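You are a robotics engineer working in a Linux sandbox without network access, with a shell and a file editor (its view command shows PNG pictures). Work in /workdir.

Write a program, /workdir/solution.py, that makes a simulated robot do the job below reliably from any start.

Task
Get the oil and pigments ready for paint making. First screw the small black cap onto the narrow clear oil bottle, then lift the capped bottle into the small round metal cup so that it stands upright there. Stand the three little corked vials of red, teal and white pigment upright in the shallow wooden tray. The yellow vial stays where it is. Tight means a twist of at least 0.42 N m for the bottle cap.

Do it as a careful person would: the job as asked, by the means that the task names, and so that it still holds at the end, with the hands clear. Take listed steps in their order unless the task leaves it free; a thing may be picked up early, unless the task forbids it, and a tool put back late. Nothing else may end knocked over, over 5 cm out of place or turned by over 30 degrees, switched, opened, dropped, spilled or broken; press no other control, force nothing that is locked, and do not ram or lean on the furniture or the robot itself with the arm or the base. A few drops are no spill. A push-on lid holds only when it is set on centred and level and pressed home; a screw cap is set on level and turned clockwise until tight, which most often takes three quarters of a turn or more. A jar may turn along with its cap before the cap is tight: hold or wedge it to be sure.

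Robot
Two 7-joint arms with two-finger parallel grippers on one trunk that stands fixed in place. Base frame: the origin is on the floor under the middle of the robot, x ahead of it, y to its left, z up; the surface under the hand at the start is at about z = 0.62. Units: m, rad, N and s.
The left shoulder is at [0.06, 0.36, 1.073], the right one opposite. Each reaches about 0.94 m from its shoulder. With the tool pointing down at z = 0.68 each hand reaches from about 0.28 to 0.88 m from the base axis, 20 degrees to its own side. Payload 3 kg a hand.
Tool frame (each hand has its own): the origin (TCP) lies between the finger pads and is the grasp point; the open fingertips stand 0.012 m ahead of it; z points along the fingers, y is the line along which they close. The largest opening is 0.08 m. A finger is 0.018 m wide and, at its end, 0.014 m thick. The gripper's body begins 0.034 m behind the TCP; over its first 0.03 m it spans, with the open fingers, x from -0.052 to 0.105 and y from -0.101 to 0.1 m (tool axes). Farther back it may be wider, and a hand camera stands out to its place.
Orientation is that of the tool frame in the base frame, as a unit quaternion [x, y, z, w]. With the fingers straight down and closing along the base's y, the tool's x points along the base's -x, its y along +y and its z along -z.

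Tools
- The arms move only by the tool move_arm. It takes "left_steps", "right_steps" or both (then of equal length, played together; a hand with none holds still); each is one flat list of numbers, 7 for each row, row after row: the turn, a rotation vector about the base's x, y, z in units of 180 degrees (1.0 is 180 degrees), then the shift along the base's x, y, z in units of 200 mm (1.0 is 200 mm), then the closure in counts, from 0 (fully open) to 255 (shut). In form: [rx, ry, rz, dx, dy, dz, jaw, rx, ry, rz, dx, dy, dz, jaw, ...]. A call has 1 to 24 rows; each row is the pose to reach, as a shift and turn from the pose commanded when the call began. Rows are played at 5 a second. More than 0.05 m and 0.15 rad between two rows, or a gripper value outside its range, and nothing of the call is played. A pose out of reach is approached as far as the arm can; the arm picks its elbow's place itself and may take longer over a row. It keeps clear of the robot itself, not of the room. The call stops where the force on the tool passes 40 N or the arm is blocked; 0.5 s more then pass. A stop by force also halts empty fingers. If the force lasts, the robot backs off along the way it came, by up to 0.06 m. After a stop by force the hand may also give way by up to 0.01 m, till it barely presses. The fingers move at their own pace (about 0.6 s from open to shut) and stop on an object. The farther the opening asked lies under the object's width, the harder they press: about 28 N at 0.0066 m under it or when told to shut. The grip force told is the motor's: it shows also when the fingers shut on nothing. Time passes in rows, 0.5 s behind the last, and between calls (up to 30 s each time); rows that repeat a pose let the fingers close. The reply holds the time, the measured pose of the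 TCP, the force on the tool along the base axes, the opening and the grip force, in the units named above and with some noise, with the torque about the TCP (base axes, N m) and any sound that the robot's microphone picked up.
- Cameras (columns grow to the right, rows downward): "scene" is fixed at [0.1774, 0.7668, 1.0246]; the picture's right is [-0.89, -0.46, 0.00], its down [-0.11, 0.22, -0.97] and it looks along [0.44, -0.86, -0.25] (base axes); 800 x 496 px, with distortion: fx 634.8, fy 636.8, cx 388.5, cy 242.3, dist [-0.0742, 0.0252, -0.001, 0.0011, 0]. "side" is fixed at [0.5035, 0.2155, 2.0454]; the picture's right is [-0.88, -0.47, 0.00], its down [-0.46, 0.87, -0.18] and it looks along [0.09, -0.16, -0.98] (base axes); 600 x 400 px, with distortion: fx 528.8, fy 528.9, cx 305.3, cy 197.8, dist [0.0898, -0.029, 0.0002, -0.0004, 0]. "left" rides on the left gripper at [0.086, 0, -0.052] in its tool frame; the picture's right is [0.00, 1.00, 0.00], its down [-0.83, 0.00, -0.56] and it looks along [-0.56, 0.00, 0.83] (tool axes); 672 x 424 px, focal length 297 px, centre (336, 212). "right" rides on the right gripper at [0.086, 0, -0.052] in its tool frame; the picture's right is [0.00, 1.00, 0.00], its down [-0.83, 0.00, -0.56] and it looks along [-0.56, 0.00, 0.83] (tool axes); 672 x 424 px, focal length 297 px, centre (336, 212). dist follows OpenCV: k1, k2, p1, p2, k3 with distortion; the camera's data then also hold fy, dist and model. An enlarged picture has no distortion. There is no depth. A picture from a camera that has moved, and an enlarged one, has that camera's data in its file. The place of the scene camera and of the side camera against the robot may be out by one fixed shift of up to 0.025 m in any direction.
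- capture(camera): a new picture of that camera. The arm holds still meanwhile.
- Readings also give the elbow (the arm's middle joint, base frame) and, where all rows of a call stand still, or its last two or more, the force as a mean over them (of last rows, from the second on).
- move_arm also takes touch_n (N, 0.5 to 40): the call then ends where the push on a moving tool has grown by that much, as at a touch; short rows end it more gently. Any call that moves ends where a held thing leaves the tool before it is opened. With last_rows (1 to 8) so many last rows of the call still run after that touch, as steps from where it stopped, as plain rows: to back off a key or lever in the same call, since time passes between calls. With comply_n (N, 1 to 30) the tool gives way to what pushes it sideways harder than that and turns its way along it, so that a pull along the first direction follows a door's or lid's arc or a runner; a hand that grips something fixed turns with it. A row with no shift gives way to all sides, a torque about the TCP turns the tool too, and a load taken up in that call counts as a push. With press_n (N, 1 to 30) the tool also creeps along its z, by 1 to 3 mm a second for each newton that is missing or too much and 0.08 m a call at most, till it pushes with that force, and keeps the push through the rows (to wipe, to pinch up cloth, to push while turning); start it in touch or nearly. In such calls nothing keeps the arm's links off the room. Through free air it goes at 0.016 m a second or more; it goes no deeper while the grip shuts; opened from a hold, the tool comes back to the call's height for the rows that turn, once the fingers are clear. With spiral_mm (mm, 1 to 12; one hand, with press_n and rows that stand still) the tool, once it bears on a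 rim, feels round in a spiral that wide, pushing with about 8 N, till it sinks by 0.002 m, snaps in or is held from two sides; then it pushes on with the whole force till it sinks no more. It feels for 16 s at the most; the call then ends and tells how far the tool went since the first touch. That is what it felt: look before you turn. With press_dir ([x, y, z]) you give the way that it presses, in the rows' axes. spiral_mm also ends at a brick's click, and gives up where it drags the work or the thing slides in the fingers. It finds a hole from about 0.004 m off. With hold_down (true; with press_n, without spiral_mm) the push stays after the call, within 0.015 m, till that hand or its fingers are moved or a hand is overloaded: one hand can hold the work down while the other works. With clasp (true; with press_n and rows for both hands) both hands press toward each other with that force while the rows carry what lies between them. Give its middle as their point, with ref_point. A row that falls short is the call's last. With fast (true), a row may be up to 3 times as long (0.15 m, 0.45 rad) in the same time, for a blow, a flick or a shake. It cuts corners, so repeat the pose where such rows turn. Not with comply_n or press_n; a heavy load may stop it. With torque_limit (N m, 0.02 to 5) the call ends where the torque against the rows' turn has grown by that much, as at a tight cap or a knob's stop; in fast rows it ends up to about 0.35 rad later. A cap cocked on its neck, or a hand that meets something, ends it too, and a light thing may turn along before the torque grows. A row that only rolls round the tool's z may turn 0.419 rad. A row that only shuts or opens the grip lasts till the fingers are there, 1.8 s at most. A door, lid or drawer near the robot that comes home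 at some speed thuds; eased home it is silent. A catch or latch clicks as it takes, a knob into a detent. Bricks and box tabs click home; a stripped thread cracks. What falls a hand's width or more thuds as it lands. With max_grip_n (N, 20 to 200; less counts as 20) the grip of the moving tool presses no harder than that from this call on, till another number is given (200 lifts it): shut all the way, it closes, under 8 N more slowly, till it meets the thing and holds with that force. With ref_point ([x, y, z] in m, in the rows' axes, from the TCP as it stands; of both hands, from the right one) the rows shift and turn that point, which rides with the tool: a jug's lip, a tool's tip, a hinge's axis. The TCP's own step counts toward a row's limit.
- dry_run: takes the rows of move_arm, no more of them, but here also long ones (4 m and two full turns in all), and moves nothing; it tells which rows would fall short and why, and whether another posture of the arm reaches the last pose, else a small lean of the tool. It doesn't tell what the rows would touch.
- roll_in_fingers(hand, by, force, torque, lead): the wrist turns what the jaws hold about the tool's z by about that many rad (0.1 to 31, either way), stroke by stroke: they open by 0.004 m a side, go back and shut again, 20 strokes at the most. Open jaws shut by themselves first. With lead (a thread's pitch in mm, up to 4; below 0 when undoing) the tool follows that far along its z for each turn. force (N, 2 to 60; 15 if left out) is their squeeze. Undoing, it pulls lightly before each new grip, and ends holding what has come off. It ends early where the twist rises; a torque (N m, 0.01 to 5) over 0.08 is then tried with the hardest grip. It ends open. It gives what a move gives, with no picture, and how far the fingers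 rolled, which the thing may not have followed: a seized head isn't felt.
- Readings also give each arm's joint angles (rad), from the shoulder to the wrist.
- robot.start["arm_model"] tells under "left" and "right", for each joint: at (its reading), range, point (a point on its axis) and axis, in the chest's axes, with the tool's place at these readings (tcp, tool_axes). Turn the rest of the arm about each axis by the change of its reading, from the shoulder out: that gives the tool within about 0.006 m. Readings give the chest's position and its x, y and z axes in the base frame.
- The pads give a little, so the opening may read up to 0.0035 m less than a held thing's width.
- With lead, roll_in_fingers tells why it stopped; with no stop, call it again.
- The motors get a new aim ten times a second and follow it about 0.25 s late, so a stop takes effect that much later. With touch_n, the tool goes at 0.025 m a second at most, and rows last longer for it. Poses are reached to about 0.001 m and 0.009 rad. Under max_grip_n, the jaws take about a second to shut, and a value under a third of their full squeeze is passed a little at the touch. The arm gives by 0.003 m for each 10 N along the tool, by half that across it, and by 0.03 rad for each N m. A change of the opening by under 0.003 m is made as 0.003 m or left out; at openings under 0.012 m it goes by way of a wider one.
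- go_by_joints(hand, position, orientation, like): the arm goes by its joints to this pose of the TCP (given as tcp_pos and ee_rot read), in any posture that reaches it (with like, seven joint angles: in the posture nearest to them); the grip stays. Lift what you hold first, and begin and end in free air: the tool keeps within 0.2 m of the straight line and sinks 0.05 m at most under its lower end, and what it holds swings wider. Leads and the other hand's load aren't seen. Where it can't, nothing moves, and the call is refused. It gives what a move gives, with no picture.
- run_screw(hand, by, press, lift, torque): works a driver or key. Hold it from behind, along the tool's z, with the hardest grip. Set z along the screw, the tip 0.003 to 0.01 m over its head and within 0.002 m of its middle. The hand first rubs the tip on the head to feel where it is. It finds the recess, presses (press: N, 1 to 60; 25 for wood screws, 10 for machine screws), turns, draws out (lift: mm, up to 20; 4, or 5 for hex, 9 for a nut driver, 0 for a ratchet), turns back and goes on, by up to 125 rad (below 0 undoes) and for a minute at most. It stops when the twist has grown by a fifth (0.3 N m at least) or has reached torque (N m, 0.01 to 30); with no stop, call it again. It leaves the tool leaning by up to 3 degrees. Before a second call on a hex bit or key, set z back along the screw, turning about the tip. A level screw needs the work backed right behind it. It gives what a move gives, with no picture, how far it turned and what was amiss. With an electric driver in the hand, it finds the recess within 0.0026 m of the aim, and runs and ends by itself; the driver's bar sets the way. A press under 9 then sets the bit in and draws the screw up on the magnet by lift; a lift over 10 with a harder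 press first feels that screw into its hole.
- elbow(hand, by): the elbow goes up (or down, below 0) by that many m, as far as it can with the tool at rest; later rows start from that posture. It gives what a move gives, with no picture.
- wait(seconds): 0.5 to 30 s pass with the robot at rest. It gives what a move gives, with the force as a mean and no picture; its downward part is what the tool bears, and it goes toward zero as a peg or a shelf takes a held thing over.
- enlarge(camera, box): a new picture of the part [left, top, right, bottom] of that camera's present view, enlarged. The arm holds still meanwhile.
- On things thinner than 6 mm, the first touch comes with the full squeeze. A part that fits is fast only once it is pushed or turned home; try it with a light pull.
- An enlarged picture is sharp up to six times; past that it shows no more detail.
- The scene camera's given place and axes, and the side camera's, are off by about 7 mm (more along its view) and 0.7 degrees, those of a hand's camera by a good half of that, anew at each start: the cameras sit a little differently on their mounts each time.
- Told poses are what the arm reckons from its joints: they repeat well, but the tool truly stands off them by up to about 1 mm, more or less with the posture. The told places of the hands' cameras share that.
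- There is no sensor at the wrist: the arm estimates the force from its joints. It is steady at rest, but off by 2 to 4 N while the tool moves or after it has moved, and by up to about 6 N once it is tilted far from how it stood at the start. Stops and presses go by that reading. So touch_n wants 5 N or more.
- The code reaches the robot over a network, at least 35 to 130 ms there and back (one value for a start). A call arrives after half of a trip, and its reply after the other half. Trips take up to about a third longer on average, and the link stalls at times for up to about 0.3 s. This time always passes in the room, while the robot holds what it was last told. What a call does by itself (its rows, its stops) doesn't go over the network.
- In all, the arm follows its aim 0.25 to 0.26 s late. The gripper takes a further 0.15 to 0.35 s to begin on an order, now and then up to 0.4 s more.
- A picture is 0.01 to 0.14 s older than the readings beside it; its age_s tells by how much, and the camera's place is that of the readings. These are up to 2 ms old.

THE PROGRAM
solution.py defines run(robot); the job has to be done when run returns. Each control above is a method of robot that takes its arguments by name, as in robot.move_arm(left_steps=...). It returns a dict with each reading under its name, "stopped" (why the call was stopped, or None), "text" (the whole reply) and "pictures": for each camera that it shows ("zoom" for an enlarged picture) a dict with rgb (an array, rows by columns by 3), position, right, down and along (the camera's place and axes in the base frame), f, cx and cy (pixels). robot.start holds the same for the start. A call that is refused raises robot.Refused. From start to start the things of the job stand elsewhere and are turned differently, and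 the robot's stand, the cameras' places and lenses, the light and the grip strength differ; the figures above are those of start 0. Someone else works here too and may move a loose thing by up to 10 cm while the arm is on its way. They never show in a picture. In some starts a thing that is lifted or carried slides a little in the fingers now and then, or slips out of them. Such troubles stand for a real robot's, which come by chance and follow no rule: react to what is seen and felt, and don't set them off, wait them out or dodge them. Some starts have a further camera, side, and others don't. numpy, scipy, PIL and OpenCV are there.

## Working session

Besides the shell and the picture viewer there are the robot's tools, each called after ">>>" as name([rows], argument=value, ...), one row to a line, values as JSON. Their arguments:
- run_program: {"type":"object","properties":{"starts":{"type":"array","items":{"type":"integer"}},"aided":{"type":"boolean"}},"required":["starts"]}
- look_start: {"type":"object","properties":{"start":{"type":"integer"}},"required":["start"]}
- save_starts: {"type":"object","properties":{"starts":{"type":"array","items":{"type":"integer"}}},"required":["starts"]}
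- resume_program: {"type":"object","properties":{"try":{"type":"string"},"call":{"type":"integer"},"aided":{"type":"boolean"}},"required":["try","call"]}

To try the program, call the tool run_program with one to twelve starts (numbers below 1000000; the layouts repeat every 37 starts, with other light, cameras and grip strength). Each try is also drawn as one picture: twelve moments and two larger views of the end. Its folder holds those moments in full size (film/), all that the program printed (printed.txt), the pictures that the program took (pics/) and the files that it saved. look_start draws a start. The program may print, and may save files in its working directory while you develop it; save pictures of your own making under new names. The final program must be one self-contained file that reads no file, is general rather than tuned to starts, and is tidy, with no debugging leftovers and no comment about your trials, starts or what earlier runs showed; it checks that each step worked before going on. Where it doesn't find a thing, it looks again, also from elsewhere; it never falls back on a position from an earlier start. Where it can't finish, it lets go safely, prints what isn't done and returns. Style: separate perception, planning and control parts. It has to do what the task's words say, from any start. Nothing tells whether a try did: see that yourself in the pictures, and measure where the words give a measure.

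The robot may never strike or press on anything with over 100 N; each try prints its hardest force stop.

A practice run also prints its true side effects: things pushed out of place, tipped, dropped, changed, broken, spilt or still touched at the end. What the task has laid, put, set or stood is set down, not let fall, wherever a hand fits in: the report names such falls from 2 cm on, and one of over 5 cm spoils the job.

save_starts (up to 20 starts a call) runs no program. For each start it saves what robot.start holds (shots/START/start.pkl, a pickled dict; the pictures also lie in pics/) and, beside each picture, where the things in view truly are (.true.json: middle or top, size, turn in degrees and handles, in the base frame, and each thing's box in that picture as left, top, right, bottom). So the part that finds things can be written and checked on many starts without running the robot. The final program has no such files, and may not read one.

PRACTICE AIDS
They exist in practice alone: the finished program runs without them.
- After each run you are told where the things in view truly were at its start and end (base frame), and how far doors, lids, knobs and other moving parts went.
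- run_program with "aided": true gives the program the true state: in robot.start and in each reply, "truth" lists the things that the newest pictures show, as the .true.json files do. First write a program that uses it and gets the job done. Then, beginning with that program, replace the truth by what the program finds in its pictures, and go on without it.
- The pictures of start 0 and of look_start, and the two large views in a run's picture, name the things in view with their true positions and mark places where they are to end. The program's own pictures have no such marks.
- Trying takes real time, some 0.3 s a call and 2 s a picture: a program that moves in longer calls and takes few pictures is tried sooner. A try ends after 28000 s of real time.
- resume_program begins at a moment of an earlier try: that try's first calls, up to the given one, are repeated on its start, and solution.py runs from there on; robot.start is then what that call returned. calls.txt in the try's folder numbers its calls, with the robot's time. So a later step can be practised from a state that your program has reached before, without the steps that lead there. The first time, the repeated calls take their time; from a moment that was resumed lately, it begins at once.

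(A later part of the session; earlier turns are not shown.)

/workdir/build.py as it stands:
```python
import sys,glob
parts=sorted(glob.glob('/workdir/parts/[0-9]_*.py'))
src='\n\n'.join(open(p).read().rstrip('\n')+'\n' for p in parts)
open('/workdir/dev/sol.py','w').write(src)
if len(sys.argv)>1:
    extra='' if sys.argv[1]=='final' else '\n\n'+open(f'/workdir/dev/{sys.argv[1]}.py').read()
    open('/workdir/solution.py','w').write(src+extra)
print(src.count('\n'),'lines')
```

```bash
cd /workdir && sed -n 380,730p parts/2_planning.py
```

```text
    set_tilt = grip.tilt + grip.swing if grip.swing or not thing.upright else None
    return [Grasp(space.arm.hand, pos[k], rot[k], postures[k], cost[k],
                  Load(thing.seen_from(pos[k], rot[k]), width, set_tilt), opening) for k in cheapest(cost, len(cost))]


def place_poses(load, rot, feet):
    """Tool poses that set the load down on each foot, in every heading: positions, rotations, feet."""
    rots = np.tile(yawed(HEADINGS) @ aligning(rot @ load.up) @ rot, (len(feet), 1, 1))
    feet = np.repeat(feet, len(HEADINGS), 0)
    return feet - rots @ load.sole, rots, feet


def plan_route(space, grasps, goal, heading_costs=0.0):
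    """The cheapest way to the goal from one of the grasps, which all hold their load alike: (grasp, route), or None."""
    load = grasps[0].load
    space, width = space.without(load.held.name), load.width
    pos, rot, feet = place_poses(load, grasps[0].rot, goal.feet)
    cost, postures = space.stand_cost(pos, rot, width + RELEASE_PLAY, RISE)
    cost = cost + np.repeat(goal.costs, len(HEADINGS)) + heading_costs
    balls, best = load.balls(), None
    if load.set_tilt is not None:
        cost += risk(space.gap(placed(balls, pos, rot), balls[:, 3]))
    starts = np.array([grasp.postures[0] for grasp in grasps])
    pairs = np.array([grasp.cost for grasp in grasps])[:, None] + cost
    rough = pairs + 0.3 * norm(starts[:, None] - postures[:, 0])
    for tried, index in enumerate(cheapest(rough, 40)):
        if best and (tried >= 6 or rough.flat[index] > best[1].cost + 1):
            break
        g, p = np.unravel_index(index, rough.shape)
        paths, rots, extra = carry_paths(grasps[g], pos[p], rot[p], goal.heights)
        level, lifted = slice(LIFT_STEPS, None), slice(2, None, 2)
        extra = extra + risk(space.gap(placed(balls, paths[:, level], rots[:, level]), balls[:, 3]).min(1))
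        keep = cheapest(extra, 24)
        keep = keep[cheapest(extra[keep] + risk(space.hand_gap(paths[keep, 2:], rots[keep, 2:], width).min(1)), 6)]
        if not len(keep):
            continue
        down = paths[keep, -1:] + np.linspace(0, 1, 4)[1:, None] * (pos[p] - paths[keep, -1:])
        way, _ = space.path_cost(np.tile(starts[g], (len(keep), 1)),
                                 np.concatenate([paths[keep, lifted], down], 1),
                                 np.concatenate([rots[keep, lifted], np.repeat(rots[keep, -1:], 3, 1)], 1), width)
        total = rough.flat[index] + extra[keep] + way
        k = int(np.argmin(total))
        if total[k] < (best[1].cost if best else np.inf):
            best = grasps[g], Route(paths[keep[k]], rots[keep[k]], feet[p], total[k])
    return best


def carry_paths(grasp, pos, rot, heights):
    """Level paths from a grasp to above a place, straight or bowed, turning either way round, and their costs."""
    share = np.linspace(0, 1, 33)
    upright = aligning(grasp.rot @ grasp.load.up)
    lean, spin = turn_between(np.eye(3), upright), turn_between(upright @ grasp.rot, rot)[2]
    foot_under_tool = -(rot @ grasp.load.sole)[2]
    across = np.cross(UP, unit((pos - grasp.pos) * (1, 1, 0)))
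    paths, rots, costs, heights = [], [], [], np.maximum(heights, grasp.load.held.shape.carry_height)
    for way in [spin] + [spin - 2 * np.pi * np.sign(spin)] * int(abs(spin) > 1.5):
        turning = yawed(way * share) @ turn(np.outer(share, lean)) @ grasp.rot
        for height in heights:
            z = BENCH_Z + height + foot_under_tool
            start, end = np.r_[grasp.pos[:2], z], np.r_[pos[:2], z]
            lift = grasp.pos + np.outer(np.arange(LIFT_STEPS) / LIFT_STEPS, start - grasp.pos)
            for bow in (0.0, 0.04, -0.04, 0.08, -0.08, 0.14, -0.14):
                level = start + np.outer(share, end - start) + np.outer(bow * np.sin(np.pi * share), across)
                paths.append(np.vstack([lift, level]))
                rots.append(np.concatenate([np.tile(grasp.rot, (LIFT_STEPS, 1, 1)), turning]))
                costs.append(15 * (height - heights[0]) + 4 * abs(bow) + 0.05 * abs(way))
    return np.array(paths), np.array(rots), np.array(costs)


def lowered(space, grasp, route):
    """The route with its first stretch just over the bench, as far as there is room, so that a slip does no harm."""
    space, load, level = space.without(grasp.load.held.name), grasp.load, slice(LIFT_STEPS, None)
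    balls, left = load.balls(), norm((route.pos - route.pos[-1])[level, :2])
    spare = (route.pos[-1] + route.rot[-1] @ load.sole)[2] - BENCH_Z - load.held.shape.carry_height
    paths = np.array([route.pos[level] - np.outer(spare * ramp(left, climb, climb + 0.05), UP)
                      for climb in (0.08, 0.12, 0.16, 0.22, 0.3, 9.0)])
    rots = np.broadcast_to(route.rot[level], paths.shape + (3,))
    costs = space.path_cost(np.tile(grasp.postures[0], (len(paths), 1)), paths, rots, load.width)[0]
    costs = costs + risk(space.gap(placed(balls, paths, rots), balls[:, 3]).min(1) - 0.005)
    return replace(route, pos=paths[np.argmin(costs + np.linspace(0, 0.5, len(paths)))] if np.isfinite(costs.min())
                   else paths[-1], rot=route.rot[level])


def plan_transfer(spaces, thing, goal, grips=None):
    """The cheapest grasp and route, by either hand, that set a thing on the goal; or None."""
    best = None
    for grip, space in product(grips or grips_for(thing.shape), spaces):
        if best and best[1].cost < grip.price + 1.5 and space is spaces[0]:
            break
        grasps = plan_grasps(space, thing, grip)
        for alike in [[grasp] for grasp in grasps] if thing.lying else [grasps]:
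            plan = alike and plan_route(space, alike, goal)
            if plan and (not best or plan[1].cost < best[1].cost) and plan_transit(space, plan[0].postures[-1]):
                best = plan
    return best


def free_spots(bench, things, thing, near, count):
    """Spots on the bare bench with room around them for that thing, the nearest to near first."""
    margin = thing.shape.radius + 0.04
    grid = np.meshgrid(*(np.arange(low + margin, high - margin, 0.03) for low, high in zip(bench.low, bench.high)))
    feet = np.stack([*grid, np.full_like(grid[0], BENCH_Z)], -1).reshape(-1, 3)
    low = feet + 0.01 * UP
    gaps = [room_gap(bench, low)] + [thing_gap(other, low) for other in things if other.name != thing.name]
    gaps += [norm(feet - other.pos) - other.shape.radius for other in things if other.shape is TRAY]
    feet = feet[np.min(gaps, axis=0) > thing.shape.radius + 0.03]
    return feet[np.argsort(norm(feet[:, :2] - near[:2]))[:count]]


def bench_goal(feet, near, heights=BENCH_HEIGHTS):
    return Goal(feet, 8 * norm(feet[:, :2] - near[:2]), heights)


def cup_goal(spaces, cup):
    """The middle of the cup's floor, or a little nearer to either shoulder."""
    nearer = [0.002 * unit((space.arm.points[0] - cup.pos) * (1, 1, 0)) for space in spaces]
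    return Goal(cup.pos + CUP_FLOOR * UP + np.array([np.zeros(3)] + nearer), np.array([0.0, 3.0, 3.0]), (0.08, 0.1))


def tray_goal(spaces, tray, waiting):
    """Places in the tray for one of the waiting vials, priced so that the others still find room."""
    spaces = [space.without(*(vial.name for vial in waiting)) for space in spaces]
    later = len(waiting) - 1
    half = TRAY_HALF - TRAY_WALL - VIAL.radius - 0.005
    grid = np.meshgrid(np.linspace(-half[0], half[0], 9), np.linspace(-half[1], half[1], 7))
    feet = tray.pos + np.stack([*grid, np.full_like(grid[0], TRAY_FLOOR)], -1).reshape(-1, 3) @ tray.rot.T
    for other in spaces[0].things:
        if other.shape is VIAL:
            feet = feet[thing_gap(other, feet + 0.02 * UP) > VIAL.radius + 0.006]
    near_wall = 1.5 * np.clip(1 - (half - np.abs(tray.local(feet)[:, :2])).min(1) / 0.015, 0, None)

    opening = VIAL.grip_width + RELEASE_PLAY
    balls, spot = hand_balls(opening), np.repeat(np.arange(len(feet)), len(HEADINGS))
    prices, spots, blocking = [], [], []
    for space in spaces:
        for grip in grips_for(VIAL):
            pos, rot = grip.poses(feet[spot] + VIAL.grip_height * UP, np.tile(HEADINGS, len(feet)))
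            cost = space.stand_cost(pos, rot, opening, RISE[-1:])[0] + grip.price + near_wall[spot]
            keep = cheapest(cost, 200)
            local = placed(balls, pos[keep], rot[keep])[:, None] - feet[:, None, :]
            gap = (cylinder_gap(local, VIAL.radius, 0.0, VIAL.height) - balls[:, 3]).min(-1)
            apart = norm(feet[spot[keep], None] - feet) - 2 * VIAL.radius - 0.006
            prices.append(cost[keep])
            spots.append(spot[keep])
            blocking.append(risk(np.minimum(gap, apart)))
            if len(keep) == 200:
                break
    prices, spots, blocking = map(np.concatenate, (prices, spots, blocking))

    def by_spot(costs):
        least = np.full(len(feet), np.inf)
        np.minimum.at(least, spots, costs)
        return least

    def cost_to_come(costs, count):
        if count < 2:
            return costs.min(initial=np.inf) if count else 0.0
        return (by_spot(costs) + (costs[:, None] + blocking).min(0, initial=np.inf)).min()

    to_come = np.minimum([cost_to_come(prices + blocking[:, k], later) for k in range(len(feet))], 50)
    keep = cheapest(by_spot(prices) + to_come, 10)
    return Goal(feet[keep], near_wall[keep] + to_come[keep] - to_come[keep].min(initial=50), (0.052, 0.08, 0.2))


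def plan_detour(spaces, thing, feet, grips, goal, onward_grips=None):
    """A transfer to one of the first spots from which the goal can be reached with a new grasp; or None."""
    def options():
        for foot in feet:
            plan = plan_transfer(spaces, thing, bench_goal(foot[None], foot), grips)
            if plan:
                load, rot = plan[0].load, plan[1].rot[-1]
                onward = plan_transfer(spaces, load.held.carried_to(foot - rot @ load.sole, rot), goal, onward_grips)
                if onward:
                    yield plan[1].cost + onward[1].cost, plan

    return best_of(options(), 4 if thing.upright else 1)


def plan_staging(spaces, thing, goal):
    """A low transfer to a handier spot on the way to the goal; or None."""
    feet = free_spots(spaces[0].bench, spaces[0].things, thing, thing.pos, 1000)
    handy = np.array([0.65, np.clip(goal.feet[0, 1], -0.15, 0.15), BENCH_Z])
    feet = feet[norm(feet - thing.pos) > 0.04]
    feet = feet[np.argsort(norm(feet - handy) + 1.2 * np.maximum(norm(feet - thing.pos), 0.08))]
    return plan_detour(spaces, thing, feet[:60:3], grips_for(thing.shape, fingertips=True), goal)


def plan_clearing(spaces, fallen, centre):
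    """A transfer that takes one of the pigment vials away from beside a fallen thing; or None."""
    bench, things = spaces[0].bench, spaces[0].things
    for vial in sorted(things, key=lambda thing: norm(thing.pos - fallen.middle)):
        if vial.name in VIALS and vial.upright and norm(vial.pos - fallen.middle) < 0.13:
            feet = free_spots(bench, things, vial, centre, 200)
            goal = bench_goal(feet[norm(feet - fallen.middle) > 0.18][:50:5], centre)
            plan = plan_transfer(spaces, vial, goal, grips_for(VIAL, fingertips=True))
            if plan:
                return plan
    return None


def plan_righting(spaces, thing):
    """A transfer that turns a fallen thing toward upright, or else makes room for that; or None."""
    centre = np.array([0.58, np.clip(thing.pos[1], -0.15, 0.15), BENCH_Z])
    near, handy = (free_spots(spaces[0].bench, spaces[0].things, thing, spot, 60)[::6] for spot in (thing.pos, centre))
    goal, grips = bench_goal(np.vstack([near, handy]), centre), righting_grips(thing.shape)
    return (plan_transfer(spaces, thing, goal, grips) or plan_detour(spaces, thing, handy, shifting_grips(thing), goal, grips)
            or plan_clearing(spaces, thing, centre))


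def plan_delivery(spaces, things, goal):
    """The next transfer that gets one of the things to the goal, or else nearer to it: (grasp, route), or None."""
    if not len(goal.feet):
        return None
    things = sorted(things, key=lambda thing: norm(thing.pos - goal.feet[0]))
    for planner in (plan_transfer, plan_staging):
        for thing in things:
            plan = planner(spaces, thing, goal)
            if plan:
                return plan
    return None


def plan_holds(space, bottle, count):
    """The ways to hold the standing bottle from the side, under its shoulder, best first."""
    headings = SIDE[space.arm.hand] * -np.radians(np.arange(20.0, 120.0, 10.0)) + np.pi
    rot = tool_rotation(headings, np.full(len(headings), HOLD_TILT))
    ahead = unit(rot[..., 2] * (1, 1, 0))
    pos = bottle.pos + HOLD_HEIGHT * UP - HOLD_SHORT * ahead
    way_out = np.stack([-HOLD_STANDOFF * back * ahead + up * UP for back, up in ((0.5, 0), (1, 0), (1, HOLD_RISE / 2), (1, HOLD_RISE))], 1)
    holds = []
    for twist in (0.0, 1.8, -1.8):
        cost, postures = space.without("bottle").stand_cost(pos, rot, WIDEST, way_out, twist)
        holds += [Grasp(space.arm.hand, pos[k], rot[k], postures[k], cost[k]) for k in cheapest(cost, count)]
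    return sorted(holds, key=lambda hold: hold.cost)[:count]


def neck_goal(bottle):
    return Goal((bottle.pos + NECK_TOP * UP)[None], np.zeros(1), (NECK_TOP + 0.03,))


def stroke_costs(space, pos, rot, joints):
    """For poses on the cap: the cost of turning clockwise by one stroke from each."""
    rots = yawed(np.linspace(0, -STROKE, 7)) @ rot[:, None]
    return space.path_cost(joints, np.repeat(pos[:, None], 7, 1), rots, CAP.grip_width + 0.01)[0]


def plan_cap_route(space, grasps, bottle):
    """The way to bring the cap onto the neck in a heading from which it can be screwed on."""
    goal = neck_goal(bottle)
    pos, rot, _ = place_poses(grasps[0].load, grasps[0].rot, goal.feet)
    pos = pos - 0.012 * UP
    joints, reached = space.arm.natural(pos, rot)
    headings = np.where(reached, stroke_costs(space.without("bottle", "cap"), pos, rot, joints), np.inf)
    return plan_route(space.without("bottle"), grasps, goal, headings)


def plan_capping(spaces, bottle, cap):
    """The cheapest hold on the bottle beside which the other hand can fetch the cap and screw it on; or None."""
    best = None
    things = [thing for thing in spaces[0].things if thing.name != "bottle"] + [bottle]
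    for holder, turner in (spaces, spaces[::-1]):
        for hold in plan_holds(replace(holder, things=things), bottle, 4):
            if best and hold.cost > best.cost - 1:
                break
            beside = replace(turner, things=things, other_arm=holder.arm.balls(hold.postures[0], 2 * bottle.shape.radius))
            grasps = plan_grasps(beside, cap, Grip(0))
            plan = grasps and plan_cap_route(beside, grasps, bottle)
            if (plan and (not best or hold.cost + plan[1].cost < best.cost)
                    and plan_transit(replace(holder, things=things), hold.postures[-1])
                    and plan_transit(beside, plan[0].postures[-1])):
                best = Capping(hold, plan[0], hold.cost + plan[1].cost)
    return best


def plan_work_spot(spaces, bottle, cap):
    """A low carry of the open bottle to the nearest spot where it can be held and capped; or None."""
    def options():
        for foot in free_spots(spaces[0].bench, spaces[0].things, bottle, bottle.pos, 250):
            capping = norm(foot - bottle.pos) > 0.02 and plan_capping(spaces, replace(bottle, pos=foot), cap)
            plan = capping and plan_transfer(spaces, bottle, bench_goal(foot[None], bottle.pos, OPEN_BOTTLE_HEIGHTS))
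            if plan:
                yield capping.cost + plan[1].cost, plan

    return best_of(options(), 4)


def plan_transit(space, end, opening=WIDEST):
    """Postures that lead the empty arm to the posture end through free air; or None."""
    arm, start, rest = space.arm, space.joints, space.arm.rest
    nodes = [start, end, rest]
    for joints in (start, end):
        pos, rot = arm.pose(joints)
        back = unit((arm.points[0] - pos) * (1, 1, 0))
        offsets = np.array([UP * up + back * away for up, away in ((0.07, 0), (0.15, 0), (0.25, 0.05), (0.05, 0.1),
                                                                    (0.15, 0.15), (0.3, 0.2))])
        path = pos + offsets[:, None] * np.linspace(0.2, 1, 5)[:, None]
        postures, reached = arm.follow(np.tile(joints, (len(path), 1)), path, np.broadcast_to(rot, path.shape + (3,)))
        nodes += list(postures[reached, -1])
    nodes += [(node + rest) / 2 for node in nodes[3:]]
    gaps = space.arm_gap(np.array(nodes[:2]), opening)

    def leg_cost(a, b):
        joints = np.linspace(nodes[a], nodes[b], 3 + int(np.abs(nodes[a] - nodes[b]).max() / 0.03))
        pos = arm.pose(joints)[0]
        gap = space.arm_gap(joints, opening)
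        wanted = np.minimum(0.03, np.minimum(gaps[0] + 0.2 * norm(pos - origin), gaps[1] + 0.2 * norm(pos - target))) - 0.006
        if (gap < np.minimum(wanted, 0.005)).any():
            return np.inf
        low = np.clip(1 - (pos[1:, 2] - BENCH_Z) / 0.24, 0, None) @ norm(np.diff(pos[:, :2], axis=0))
        return 0.3 + norm(nodes[a] - nodes[b]) + 30 * low + 400 * (wanted - gap).max(initial=0)

    origin, target = arm.pose(start)[0], arm.pose(end)[0]
    queue, settled = [(0.0, 0.0, True, [0])], set()
    while queue:
        _, spent, checked, way = heapq.heappop(queue)
        here = way[-1]
        if here in settled:
            continue
        if not checked:
            spent += leg_cost(way[-2], here)
            if np.isfinite(spent):
                heapq.heappush(queue, (spent + norm(nodes[here] - end), spent, True, way))
        elif here == 1:
            return [nodes[k] for k in way[1:]]
        else:
            settled.add(here)
            for k in set(range(len(nodes))) - settled:
                guess = spent + 0.3 + norm(nodes[k] - nodes[here]) + norm(nodes[k] - end)
                heapq.heappush(queue, (guess, spent, False, way + [k]))
    return None


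def viewpoint(hand, x, y, z, heading, tilt):
    """A pose to look from, given for the left hand in metres and degrees, and mirrored for the right."""
    return np.array([x, y * SIDE[hand], z]), tool_rotation(np.radians(heading) * SIDE[hand], np.radians(tilt))


def plan_viewpoints():
    """Poses from which the hands' cameras see the bench from many sides: (hand, position, rotation)."""
    places = ((0.55, 0.12, 1.05, -40, -10), (0.68, 0.02, 1.06, 0, -10), (0.45, 0.30, 1.0, 0, -25),
              (0.55, 0.08, 1.03, 70, -10), (0.62, 0.25, 1.1, -100, -10), (0.62, 0.1, 0.95, -20, 0))
    return [(hand, *viewpoint(hand, *place)) for hand in HANDS for place in places]
```

```bash
cd /workdir && export OMP_NUM_THREADS=1 OPENBLAS_NUM_THREADS=1 && python3 build.py spy && cat dev/sab_part.py && cat dev/t2.py && cat dev/sum.py
```

```text
2013 lines
# ---- dev: lets things fall on purpose.  start: [(name or 'vial', 'start'|'end', tilt, height of the sole, nth carry)]
SAB=__SAB__
_todo=list(SAB.get(START,[])); _count=Counter()
def _drop(self,hand,tilt,height):
    H=self.hands; pos,rot=H.aim[hand]; load=self.loads[hand]; sp=self.space(hand); best=None
    for yaw in (0,0.5,-0.5,1,-1,1.6,-1.6):
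      for sign in (1,-1):
        r=yawed(yaw)@rot@turn(np.radians([0,sign*tilt,0])); z=BENCH_Z+height+pos[2]-load.held.carried_to(pos,r).sole()[2]
        top=np.r_[pos[:2],max(z,pos[2])+0.03]; end=np.r_[pos[:2],z]; sh=np.linspace(0,1,10)
        P=np.vstack([top]*10+[(top+end)/2,end]); R=np.concatenate([turn(np.outer(sh,turn_between(rot,r)))@rot,[r,r]])
        c=sp.path_cost(H.joints(hand)[None],P[None],R[None],0.04)[0][0]+abs(yaw)
        if np.isfinite(c) and (not best or c<best[0]): best=c,P,R
    if not best: print('SAB no pose, plain drop')
    else: H.follow(hand,best[1],best[2],0.02)
    H.set_opening(hand,0.06); H.stay(hand,3); H.set_opening(hand,0.0); print('SAB dropped',load.held.name,H.pose(hand)[0].round(3)); self.check_grip(hand)
def _maybe(self,hand,when):
    L=self.loads[hand]; n='vial' if L.held.shape is VIAL else 'capped' if L.held.shape is CAPPED_BOTTLE else L.held.name
    if when=='start': _count[n]+=1
    for x in _todo:
        if x[0]==n and x[1]==when and x[4]==_count[n]: _todo.remove(x); _drop(self,hand,x[2],x[3])
_carry=Worker.carry
def carry(self,hand,*a):
    _maybe(self,hand,'start'); r=_carry(self,hand,*a); _maybe(self,hand,'end'); return r
Worker.carry=carry
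from lay import *
S=[int(a) for a in sys.argv[1:]] or range(37)
for s in S:
    st,T,B=layout(s); arms={h:Arm(st,h) for h in HANDS}; q=homes(arms); t=time.time(); o=f"{s} n{len(T)} {T['bottle'].pos[:2]} "
    sp=lambda: spaces(arms,T,B,q)
    def tr(g):
        way=plan_transit(sp()[HANDS.index(g.hand)],g.postures[-1]); return 'NOWAY' if way is None else f'w{len(way)}'
    def f(p): return 'NONE' if not p else '%s%d %.1f %s'%(p[0].hand[0],tilt_of(p[0].rot),p[1].cost,tr(p[0]))
    c=plan_capping(sp(),T['bottle'],T['cap'])
    if not c or c.cost>5:
        if c: o+='(%.1f) '%c.cost
        p=plan_work_spot(sp(),T['bottle'],T['cap']); o+='move '+f(p)
        if p: o+=f' to {p[1].foot[:2]} '; T['bottle'].pos=p[1].foot; c=plan_capping(sp(),T['bottle'],T['cap'])
    if c: o+='hold %s az%d %.1f/%.1f %s'%(c.hold.hand[0],np.degrees(np.arctan2(c.hold.rot[1,2],c.hold.rot[0,2])),c.hold.cost,c.cost,tr(c.hold))
    del T['cap']; T['bottle'].shape=CAPPED_BOTTLE
    def deliver(names,goalf):
        o=''
        while names:
            g=goalf(names); p=plan_delivery(sp(),[T[v] for v in names],g)
            if not p: return o+' NONE'
            direct=norm(g.feet-p[1].foot).min()<1e-6; o+=' '+'stage:'*int(not direct)+f(p); n=p[0].load.held.name; T[n].pos=p[1].foot
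            if direct: names.remove(n)
            if len(o)>150: break
        return o
    o+=' | cup'+deliver(['bottle'],lambda n:cup_goal(sp(),T['cup'])); T['bottle'].pos=T['cup'].pos+UP*CUP_FLOOR
    o+=' | vials'+deliver([v for v in VIALS if v in T],lambda n:tray_goal(sp(),T['tray'],[T[v] for v in n]))
    print(o,'%.0fs'%(time.time()-t),flush=True)
import sys,glob,re
for r in sorted(glob.glob(f'/workdir/runs/{sys.argv[1]}*/trace.txt'),key=lambda r:int(re.search(r'start(\d+)',r)[1])):
    L=open(r).read().splitlines(); print('==',r.split('/')[-2],L[-1] if L else '')
    for l in L:
        m=re.search(r'height (\S+)',l); s=re.search(r'slid \w+ \[([^\]]*)\]',l)
        if re.search('Trouble|Not done|lost|found|moved|SAB',l) or m and abs(float(m[1]))>3 or s and max(abs(float(x)) for x in s[1].split())>4: print('  ',l[:150])
```

>>> run_program(starts=[104,103,105,14], aided=true)

```text
start 104: the program ran to its end; ended at 333 s after 135 calls; force stops 0; side effects: none; picture: runs/025_start104/film.png
truly, at the start (base frame, m): linseed oil bottle middle [0.579, 0.402, 0.704], turned -153.0 degrees; medium cup middle [0.601, 0.25, 0.65], turned 123.0 degrees; pigment vial middle [0.637, -0.199, 0.648], turned -72.0 degrees; vial tray middle [0.834, -0.004, 0.635], turned -150.0 degrees; pigment vial middle [0.746, -0.228, 0.648], turned 46.0 degrees; pigment vial middle [0.654, -0.076, 0.648], turned -96.0 degrees; desk fan vanes middle [0.855, 0.357, 0.885], turned to 0.0 degrees (shut 0.0, open 180.0); bottle cap middle [0.61, 0.16, 0.628], turned 0.0 degrees; desk fan speed dial middle [0.829, 0.348, 0.667], turned to 0.0 degrees (shut 0.0, open 120.0); pigment vial middle [0.79, -0.2, 0.648], turned 0.0 degrees
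truly, at the end (base frame, m): linseed oil bottle middle [0.459, 0.312, 0.704], turned 180.0 degrees; medium cup middle [0.601, 0.25, 0.65], turned 123.0 degrees; pigment vial middle [0.821, 0.02, 0.653], turned -71.0 degrees; vial tray middle [0.834, -0.004, 0.635], turned -150.0 degrees; pigment vial middle [0.784, -0.033, 0.653], turned 63.0 degrees; pigment vial middle [0.817, -0.032, 0.653], turned -79.0 degrees; track light switch middle [0.426, -0.734, 1.1], turned to -7.0 degrees (shut -7.0, open 7.0); studio light switch middle [0.38, -0.734, 1.1], turned to 7.0 degrees (shut -7.0, open 7.0); wet room light switch middle [0.334, -0.734, 1.1], turned to 7.0 degrees (shut -7.0, open 7.0)
truly, parts that move: desk fan vanes turns from 0 (shut) to 180 (open) degrees: 0 at the start, 0 to 0 on the way, 0 at the end; desk fan speed dial turns from 0 (shut) to 120 (open) degrees: 0 at the start, 0 to 0 on the way, 0 at the end; track light switch turns from -7 (shut) to 7 (open) degrees: -7 at the start, -7 to -7 on the way, -7 at the end; studio light switch turns from -7 (shut) to 7 (open) degrees: 7 at the start, 7 to 7 on the way, 7 at the end; wet room light switch turns from -7 (shut) to 7 (open) degrees: 7 at the start, 7 to 7 on the way, 7 at the end; top plan chest drawer slides from 0 (shut) to 613 (open) mm: 0 at the start, 0 to 0 on the way, 0 at the end; radio volume knob turns from 0 (shut) to 270 (open) degrees: 0 at the start, 0 to 0 on the way, 0 at the end; radio tuning knob turns from 0 (shut) to 270 (open) degrees: 0 at the start, 0 to 0 on the way, 0 at the end
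#24 Trouble: the bottle slipped out of the fingers
#36 Trouble: the bottle slipped out of the fingers
#42 Trouble: the bottle is not where it was
#45 Trouble: the bottle is not where it was
#48 Trouble: the bottle is not where it was
#54 Trouble: the bottle is not where it was
#58 Trouble: the bottle is not where it was
#61 Trouble: the bottle is not where it was
#67 Trouble: the bottle is not where it was
#71 Trouble: the bottle is not where it was
#135 Not done: the cap is not tight on the bottle
#135 Not done: the bottle does not stand in the cup
#135 END views 46 sim 333 real 1761

start 103: the program ran to its end; ended at 365 s after 192 calls; force stops 0; side effects: none; picture: runs/025_start103/film.png
truly, at the start (base frame, m): linseed oil bottle middle [0.676, 0.281, 0.704], turned 117.0 degrees; medium cup middle [0.75, 0.11, 0.65], turned 0.0 degrees; pigment vial middle [0.433, -0.152, 0.648], turned 71.0 degrees; vial tray middle [0.831, -0.059, 0.635], turned 164.0 degrees; pigment vial middle [0.551, 0.058, 0.648], turned 166.0 degrees; pigment vial middle [0.615, -0.065, 0.648], turned 79.0 degrees; blue paint swatch middle [0.493, 0.66, 0.852], turned -90.0 degrees; desk fan vanes middle [0.855, 0.307, 0.885], turned to 0.0 degrees (shut 0.0, open 180.0); bottle cap middle [0.61, 0.11, 0.628], turned 0.0 degrees; pigment vial middle [0.79, -0.25, 0.648], turned 0.0 degrees; light box dimmer dial middle [0.566, 0.72, 0.895], turned to 0.0 degrees (shut 0.0, open 120.0); top plan chest drawer middle [0.649, 0.02, 0.532], slid to 0.0 (shut 0.0, open 0.613)
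truly, at the end (base frame, m): linseed oil bottle middle [0.749, 0.111, 0.712], turned 118.0 degrees; medium cup middle [0.75, 0.11, 0.65], turned 0.0 degrees; pigment vial middle [0.795, -0.078, 0.653], turned 39.0 degrees; vial tray middle [0.831, -0.059, 0.635], turned 164.0 degrees; pigment vial middle [0.79, -0.046, 0.653], turned 114.0 degrees; pigment vial middle [0.832, -0.059, 0.653], turned 109.0 degrees; blue paint swatch middle [0.493, 0.66, 0.852], turned -90.0 degrees; light box dimmer dial middle [0.566, 0.72, 0.895], turned to 0.0 degrees (shut 0.0, open 120.0)
truly, parts that move: desk fan vanes turns from 0 (shut) to 180 (open) degrees: 0 at the start, 0 to 0 on the way, 0 at the end; light box dimmer dial turns from 0 (shut) to 120 (open) degrees: 0 at the start, 0 to 0 on the way, 0 at the end; top plan chest drawer slides from 0 (shut) to 613 (open) mm: 0 at the start, 0 to 0 on the way, 0 at the end; desk fan speed dial turns from 0 (shut) to 120 (open) degrees: 0 at the start, 0 to 0 on the way, 0 at the end; second plan chest drawer slides from 0 (shut) to 613 (open) mm: 0 at the start, 0 to 0 on the way, 0 at the end; third plan chest drawer slides from 0 (shut) to 613 (open) mm: 0 at the start, 0 to 0 on the way, 0 at the end; fourth plan chest drawer slides from 0 (shut) to 613 (open) mm: 0 at the start, 0 to 0 on the way, 0 at the end; radio volume knob turns from 0 (shut) to 270 (open) degrees: 0 at the start, 0 to 0 on the way, 0 at the end
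#25 Trouble: the bottle slipped out of the fingers
#127 Trouble: the white is not to be seen where it was
#141 Trouble: the teal has slid in the fingers
#192 END views 58 sim 365 real 1224

start 105: the program ran to its end; ended at 305 s after 169 calls; force stops 0; side effects: none; picture: runs/025_start105/film.png
truly, at the start (base frame, m): linseed oil bottle middle [0.686, 0.453, 0.704], turned 15.0 degrees; medium cup middle [0.648, 0.275, 0.65], turned 65.0 degrees; pigment vial middle [0.537, -0.043, 0.648], turned -86.0 degrees; vial tray middle [0.778, -0.011, 0.635], turned -25.0 degrees; pigment vial middle [0.467, -0.079, 0.648], turned -101.0 degrees; pigment vial middle [0.573, -0.281, 0.648], turned 68.0 degrees; desk fan vanes middle [0.855, 0.357, 0.885], turned to 0.0 degrees (shut 0.0, open 180.0); blue paint swatch middle [0.493, 0.71, 0.852], turned -90.0 degrees; desk fan middle [0.895, 0.372, 0.819], turned -70.0 degrees; desk fan speed dial middle [0.829, 0.348, 0.667], turned to 0.0 degrees (shut 0.0, open 120.0); bottle cap middle [0.61, 0.16, 0.628], turned 0.0 degrees; pigment vial middle [0.79, -0.2, 0.648], turned 0.0 degrees
truly, at the end (base frame, m): linseed oil bottle middle [0.649, 0.275, 0.712], turned -16.0 degrees; medium cup middle [0.648, 0.275, 0.65], turned 65.0 degrees; pigment vial middle [0.783, 0.002, 0.653], turned -115.0 degrees; vial tray middle [0.778, -0.011, 0.635], turned -25.0 degrees; pigment vial middle [0.778, -0.043, 0.653], turned -120.0 degrees; pigment vial middle [0.739, 0.007, 0.653], turned 99.0 degrees; bottle cap middle [0.649, 0.275, 0.791], turned 103.0 degrees; studio light switch middle [0.38, -0.734, 1.1], turned to 7.0 degrees (shut -7.0, open 7.0); wet room light switch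 middle [0.334, -0.734, 1.1], turned to 7.0 degrees (shut -7.0, open 7.0); blue paint swatch middle [0.493, 0.71, 0.852], turned -90.0 degrees
truly, parts that move: desk fan vanes turns from 0 (shut) to 180 (open) degrees: 0 at the start, 0 to 0 on the way, 0 at the end; desk fan speed dial turns from 0 (shut) to 120 (open) degrees: 0 at the start, 0 to 0 on the way, 0 at the end; track light switch turns from -7 (shut) to 7 (open) degrees: -7 at the start, -7 to -7 on the way, -7 at the end; studio light switch turns from -7 (shut) to 7 (open) degrees: 7 at the start, 7 to 7 on the way, 7 at the end; wet room light switch turns from -7 (shut) to 7 (open) degrees: 7 at the start, 7 to 7 on the way, 7 at the end; top plan chest drawer slides from 0 (shut) to 613 (open) mm: 0 at the start, 0 to 0 on the way, 0 at the end; second plan chest drawer slides from 0 (shut) to 613 (open) mm: 0 at the start, 0 to 0 on the way, 0 at the end; third plan chest drawer slides from 0 (shut) to 613 (open) mm: 0 at the start, 0 to 0 on the way, 0 at the end
#169 END views 45 sim 305 real 1089

start 14: the program ran to its end; ended at 286 s after 159 calls; force stops 0; side effects: none; picture: runs/025_start14/film.png
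truly, at the start (base frame, m): linseed oil bottle middle [0.479, 0.29, 0.704], turned 175.0 degrees; medium cup middle [0.658, 0.088, 0.65], turned 3.0 degrees; pigment vial middle [0.644, -0.135, 0.648], turned 80.0 degrees; vial tray middle [0.818, 0.025, 0.635], turned -18.0 degrees; pigment vial middle [0.519, -0.319, 0.648], turned -125.0 degrees; pigment vial middle [0.754, -0.196, 0.648], turned 73.0 degrees; desk fan vanes middle [0.805, 0.307, 0.885], turned to 0.0 degrees (shut 0.0, open 180.0); bottle cap middle [0.56, 0.11, 0.628], turned 0.0 degrees; pigment vial middle [0.74, -0.25, 0.648], turned 0.0 degrees; desk fan speed dial middle [0.779, 0.298, 0.667], turned to 0.0 degrees (shut 0.0, open 120.0); desk fan middle [0.845, 0.322, 0.819], turned -70.0 degrees; radio volume knob middle [0.871, -0.352, 0.676], turned to 0.0 degrees (shut 0.0, open 270.0); radio middle [0.922, -0.3, 0.716], turned -90.0 degrees; radio tuning knob middle [0.871, -0.399, 0.676], turned to 0.0 degrees (shut 0.0, open 270.0); top plan chest drawer middle [0.599, 0.02, 0.532], slid to 0.0 (shut 0.0, open 0.613)
truly, at the end (base frame, m): linseed oil bottle middle [0.657, 0.089, 0.712], turned 160.0 degrees; medium cup middle [0.658, 0.088, 0.65], turned 3.0 degrees; pigment vial middle [0.802, 0.029, 0.653], turned 80.0 degrees; vial tray middle [0.818, 0.025, 0.635], turned -18.0 degrees; pigment vial middle [0.761, 0.029, 0.653], turned -81.0 degrees; pigment vial middle [0.78, 0.007, 0.653], turned 58.0 degrees; desk fan vanes middle [0.805, 0.307, 0.885], turned to 0.0 degrees (shut 0.0, open 180.0); bottle cap middle [0.657, 0.089, 0.792], turned 59.0 degrees; track light switch middle [0.376, -0.784, 1.1], turned to -7.0 degrees (shut -7.0, open 7.0)
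truly, parts that move: desk fan vanes turns from 0 (shut) to 180 (open) degrees: 0 at the start, 0 to 0 on the way, 0 at the end; desk fan speed dial turns from 0 (shut) to 120 (open) degrees: 0 at the start, 0 to 0 on the way, 0 at the end; radio volume knob turns from 0 (shut) to 270 (open) degrees: 0 at the start, 0 to 0 on the way, 0 at the end; radio tuning knob turns from 0 (shut) to 270 (open) degrees: 0 at the start, 0 to 0 on the way, 0 at the end; top plan chest drawer slides from 0 (shut) to 613 (open) mm: 0 at the start, 0 to 0 on the way, 0 at the end; second plan chest drawer slides from 0 (shut) to 613 (open) mm: 0 at the start, 0 to 0 on the way, 0 at the end; third plan chest drawer slides from 0 (shut) to 613 (open) mm: 0 at the start, 0 to 0 on the way, 0 at the end; light box dimmer dial turns from 0 (shut) to 120 (open) degrees: 0 at the start, 0 to 0 on the way, 0 at the end
#159 END views 48 sim 286 real 976
```

```bash
cd /workdir && cat runs/025_start104/trace.txt | head -90; python3 dev/sum.py 025 | sed -n 1,200p | grep -v start104 | tail -25; cat dev/rp.py; cat dev/vw.py
```

```text
#17 t20 pick bottle left tilt0 [0.579 0.403 0.781] c0.0
#24 t60 Trouble: the bottle slipped out of the fingers
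#26 t64 overview
#27 t64   v12 bottle found [0.578 0.402 0.704] [0. 0. 1.]
#28 t64 pick bottle left tilt0 [0.578 0.402 0.781] c0.0
#36 t89 Trouble: the bottle slipped out of the fingers
#38 t92 overview
#39 t92   v16 bottle found [0.532 0.384 0.704] [0. 0. 1.]
#40 t92 pick bottle left tilt0 [0.532 0.384 0.781] c0.0
#42 t105   v18 bottle moved 13.6 [0.523 0.374 0.704] [0. 0. 1.]
#42 t105 Trouble: the bottle is not where it was
#43 t107 pick bottle left tilt0 [0.523 0.374 0.781] c0.0
#45 t119   v19 bottle moved 11.4 [0.517 0.364 0.704] [0. 0. 1.]
#45 t119 Trouble: the bottle is not where it was
#46 t122 pick bottle left tilt0 [0.517 0.364 0.781] c0.0
#48 t132   v20 bottle moved 13.5 [0.509 0.354 0.704] [0. 0. 1.]
#48 t132 Trouble: the bottle is not where it was
#49 t134 pick bottle left tilt0 [0.509 0.354 0.781] c0.0
#51 t143   v21 bottle moved 6.8 [0.506 0.347 0.704] [0. 0. 1.]
#54 t148   v22 bottle moved 9.9 [0.509 0.338 0.704] [0. 0. 1.]
#54 t148 Trouble: the bottle is not where it was
#56 t152 pick bottle left tilt0 [0.509 0.338 0.781] c0.0
#58 t160   v23 bottle moved 14.6 [0.499 0.328 0.704] [0. 0. 1.]
#58 t160 Trouble: the bottle is not where it was
#59 t163 pick bottle left tilt0 [0.499 0.328 0.781] c0.0
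#61 t173   v24 bottle moved 12.6 [0.495 0.316 0.704] [0. 0. 1.]
#61 t173 Trouble: the bottle is not where it was
#62 t175 pick bottle left tilt0 [0.495 0.316 0.781] c0.0
#64 t186   v25 bottle moved 7.6 [0.494 0.308 0.704] [0. 0. 1.]
#67 t191   v26 bottle moved 7.6 [0.499 0.302 0.704] [0. 0. 1.]
#67 t191 Trouble: the bottle is not where it was
#69 t195 pick bottle left tilt0 [0.499 0.302 0.781] c0.0
#71 t207   v27 bottle moved 8.8 [0.49  0.3   0.704] [0. 0. 1.]
#71 t207 Trouble: the bottle is not where it was
#72 t209 pick white right tilt-28 [ 0.652 -0.075  0.658] c1.1
#84 t234 set_down right [ 0.816 -0.031  0.625]
#86 t240    height 0.3
#89 t242 pick teal right tilt15 [ 0.744 -0.227  0.655] c0.5
#101 t268 set_down right [ 0.783 -0.032  0.625]
#104 t276    height 0.3
#109 t292 pick red left tilt-28 [ 0.634 -0.197  0.658] c1.4
#121 t312 set_down left [0.821 0.02  0.625]
#124 t317    height -0.2
#127 t321 overview
#131 t327   v43 lost bottle
#131 t327   v43 bottle found [0.463 0.307 0.704] [0. 0. 1.]
#135 t333 Not done: the cap is not tight on the bottle
#135 t333 Not done: the bottle does not stand in the cup
#135 t333 END views 46 sim 333 real 1761
   #39 t92   v16 bottle found [0.532 0.384 0.704] [0. 0. 1.]
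   #42 t105   v18 bottle moved 13.6 [0.523 0.374 0.704] [0. 0. 1.]
   #42 t105 Trouble: the bottle is not where it was
   #45 t119   v19 bottle moved 11.4 [0.517 0.364 0.704] [0. 0. 1.]
   #45 t119 Trouble: the bottle is not where it was
   #48 t132   v20 bottle moved 13.5 [0.509 0.354 0.704] [0. 0. 1.]
   #48 t132 Trouble: the bottle is not where it was
   #51 t143   v21 bottle moved 6.8 [0.506 0.347 0.704] [0. 0. 1.]
   #54 t148   v22 bottle moved 9.9 [0.509 0.338 0.704] [0. 0. 1.]
   #54 t148 Trouble: the bottle is not where it was
   #58 t160   v23 bottle moved 14.6 [0.499 0.328 0.704] [0. 0. 1.]
   #58 t160 Trouble: the bottle is not where it was
   #61 t173   v24 bottle moved 12.6 [0.495 0.316 0.704] [0. 0. 1.]
   #61 t173 Trouble: the bottle is not where it was
   #64 t186   v25 bottle moved 7.6 [0.494 0.308 0.704] [0. 0. 1.]
   #67 t191   v26 bottle moved 7.6 [0.499 0.302 0.704] [0. 0. 1.]
   #67 t191 Trouble: the bottle is not where it was
   #71 t207   v27 bottle moved 8.8 [0.49  0.3   0.704] [0. 0. 1.]
   #71 t207 Trouble: the bottle is not where it was
   #131 t327   v43 lost bottle
   #131 t327   v43 bottle found [0.463 0.307 0.704] [0. 0. 1.]
   #135 t333 Not done: the cap is not tight on the bottle
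   #135 t333 Not done: the bottle does not stand in the cup
== 025_start105 #169 t305 END views 45 sim 305 real 1089
   #58 t112    height 9.2
import sys; sys.path[:0]=['/workdir','/workdir/dev']
import pickle,glob,time,numpy as np
from sol import *
np.set_printoptions(precision=3,suppress=True,linewidth=200)
def load(run): return pickle.load(open(glob.glob(f'/workdir/runs/{run}/log.pkl')[0],'rb'))
def mk(n,st): return Thing(n,CAPPED_BOTTLE if st[2] else SHAPES[n],st[0].copy(),st[1].copy())
def view(L,k):
    v=L['views'][k]; pic=dict(v['pic']); pic['rgb']=cv2.imdecode(pic['rgb'],1); l=v['load']
    if l: l=mk(l[0],(l[1],l[2],v['known'][l[0]][2]))
    return View(v['hand'],pic,v['pose'],v['opening'],v['other'],l)
def eyes(run,L=None):
    import os
    f=glob.glob(f'/workdir/runs/{run}')[0]+'/eyes.pkl'
    if os.path.exists(f):
        e=Eyes(); e.woods,e.mounts,e.bench=pickle.load(open(f,'rb')); return e
    L=L or load(run); e=Eyes(); e.survey([view(L,k) for k in range(10)]); pickle.dump((e.woods,e.mounts,e.bench),open(f,'wb')); return e
def state(e,L,k,key='known'):
    v=L['views'][k]; e.things.clear(); e.things.update({n:mk(n,s) for n,s in v[key].items()}); e.lost=set(v['lost']); e.errors=dict.fromkeys(e.things,0.002)
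    e.shapes={n:(e.things[n].shape if n in e.things else s) for n,s in SHAPES.items() if n!='cap' or not('bottle' in e.things and e.things['bottle'].shape is CAPPED_BOTTLE)}
def reading(L,c):
    while 'left_tcp_pos' not in L['calls'][c-1][2]: c-=1
    return L['calls'][c-1][2]
TN={'cap':'bottle cap','bottle':'linseed oil bottle','cup':'medium cup','tray':'vial tray'}
def true_of(L,k,thing):
    c=[t for t in L['views'][k]['truth'] or [] if t['name']==TN.get(thing.name,'pigment vial')]
    mid=thing.middle-(0.002*thing.axis if thing.shape is CAPPED_BOTTLE else 0)
    c=sorted(c,key=lambda t:norm(np.array(t['centre'])-mid))
    return (np.array(c[0]['centre'])-mid,c[0]['tilt']) if c else (None,None)
def runs(p): return [r.split('/')[-2] for r in sorted(glob.glob(f'/workdir/runs/{p}/log.pkl'))]
import pickle,sys,glob,cv2,numpy as np
from PIL import Image,ImageDraw
# vw.py cols width run:view[:crop] ...
cols,w=int(sys.argv[1]),int(sys.argv[2]); ims=[]; C={}
for a in sys.argv[3:]:
    r,k,*c=a.split(':')
    if r not in C: C[r]=pickle.load(open(glob.glob(f'/workdir/runs/{r}/log.pkl')[0],'rb'))
    v=C[r]['views'][int(k)]; im=Image.fromarray(cv2.imdecode(v['pic']['rgb'],1))
    if c: im=im.crop(tuple(map(int,c[0].split(','))) if ',' in c[0] else (186,140,486,424))
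    im=im.resize((w,int(im.height*w/im.width)),Image.LANCZOS); ImageDraw.Draw(im).text((3,3),f"{r} v{k} c{v['call']} {v['hand']}",fill=(255,255,0)); ims.append(im)
h=max(i.height for i in ims); W=Image.new('RGB',(w*cols,h*((len(ims)+cols-1)//cols)))
for k,i in enumerate(ims): W.paste(i,((k%cols)*w,(k//cols)*h))
W.save('/workdir/pics/m.png')
```

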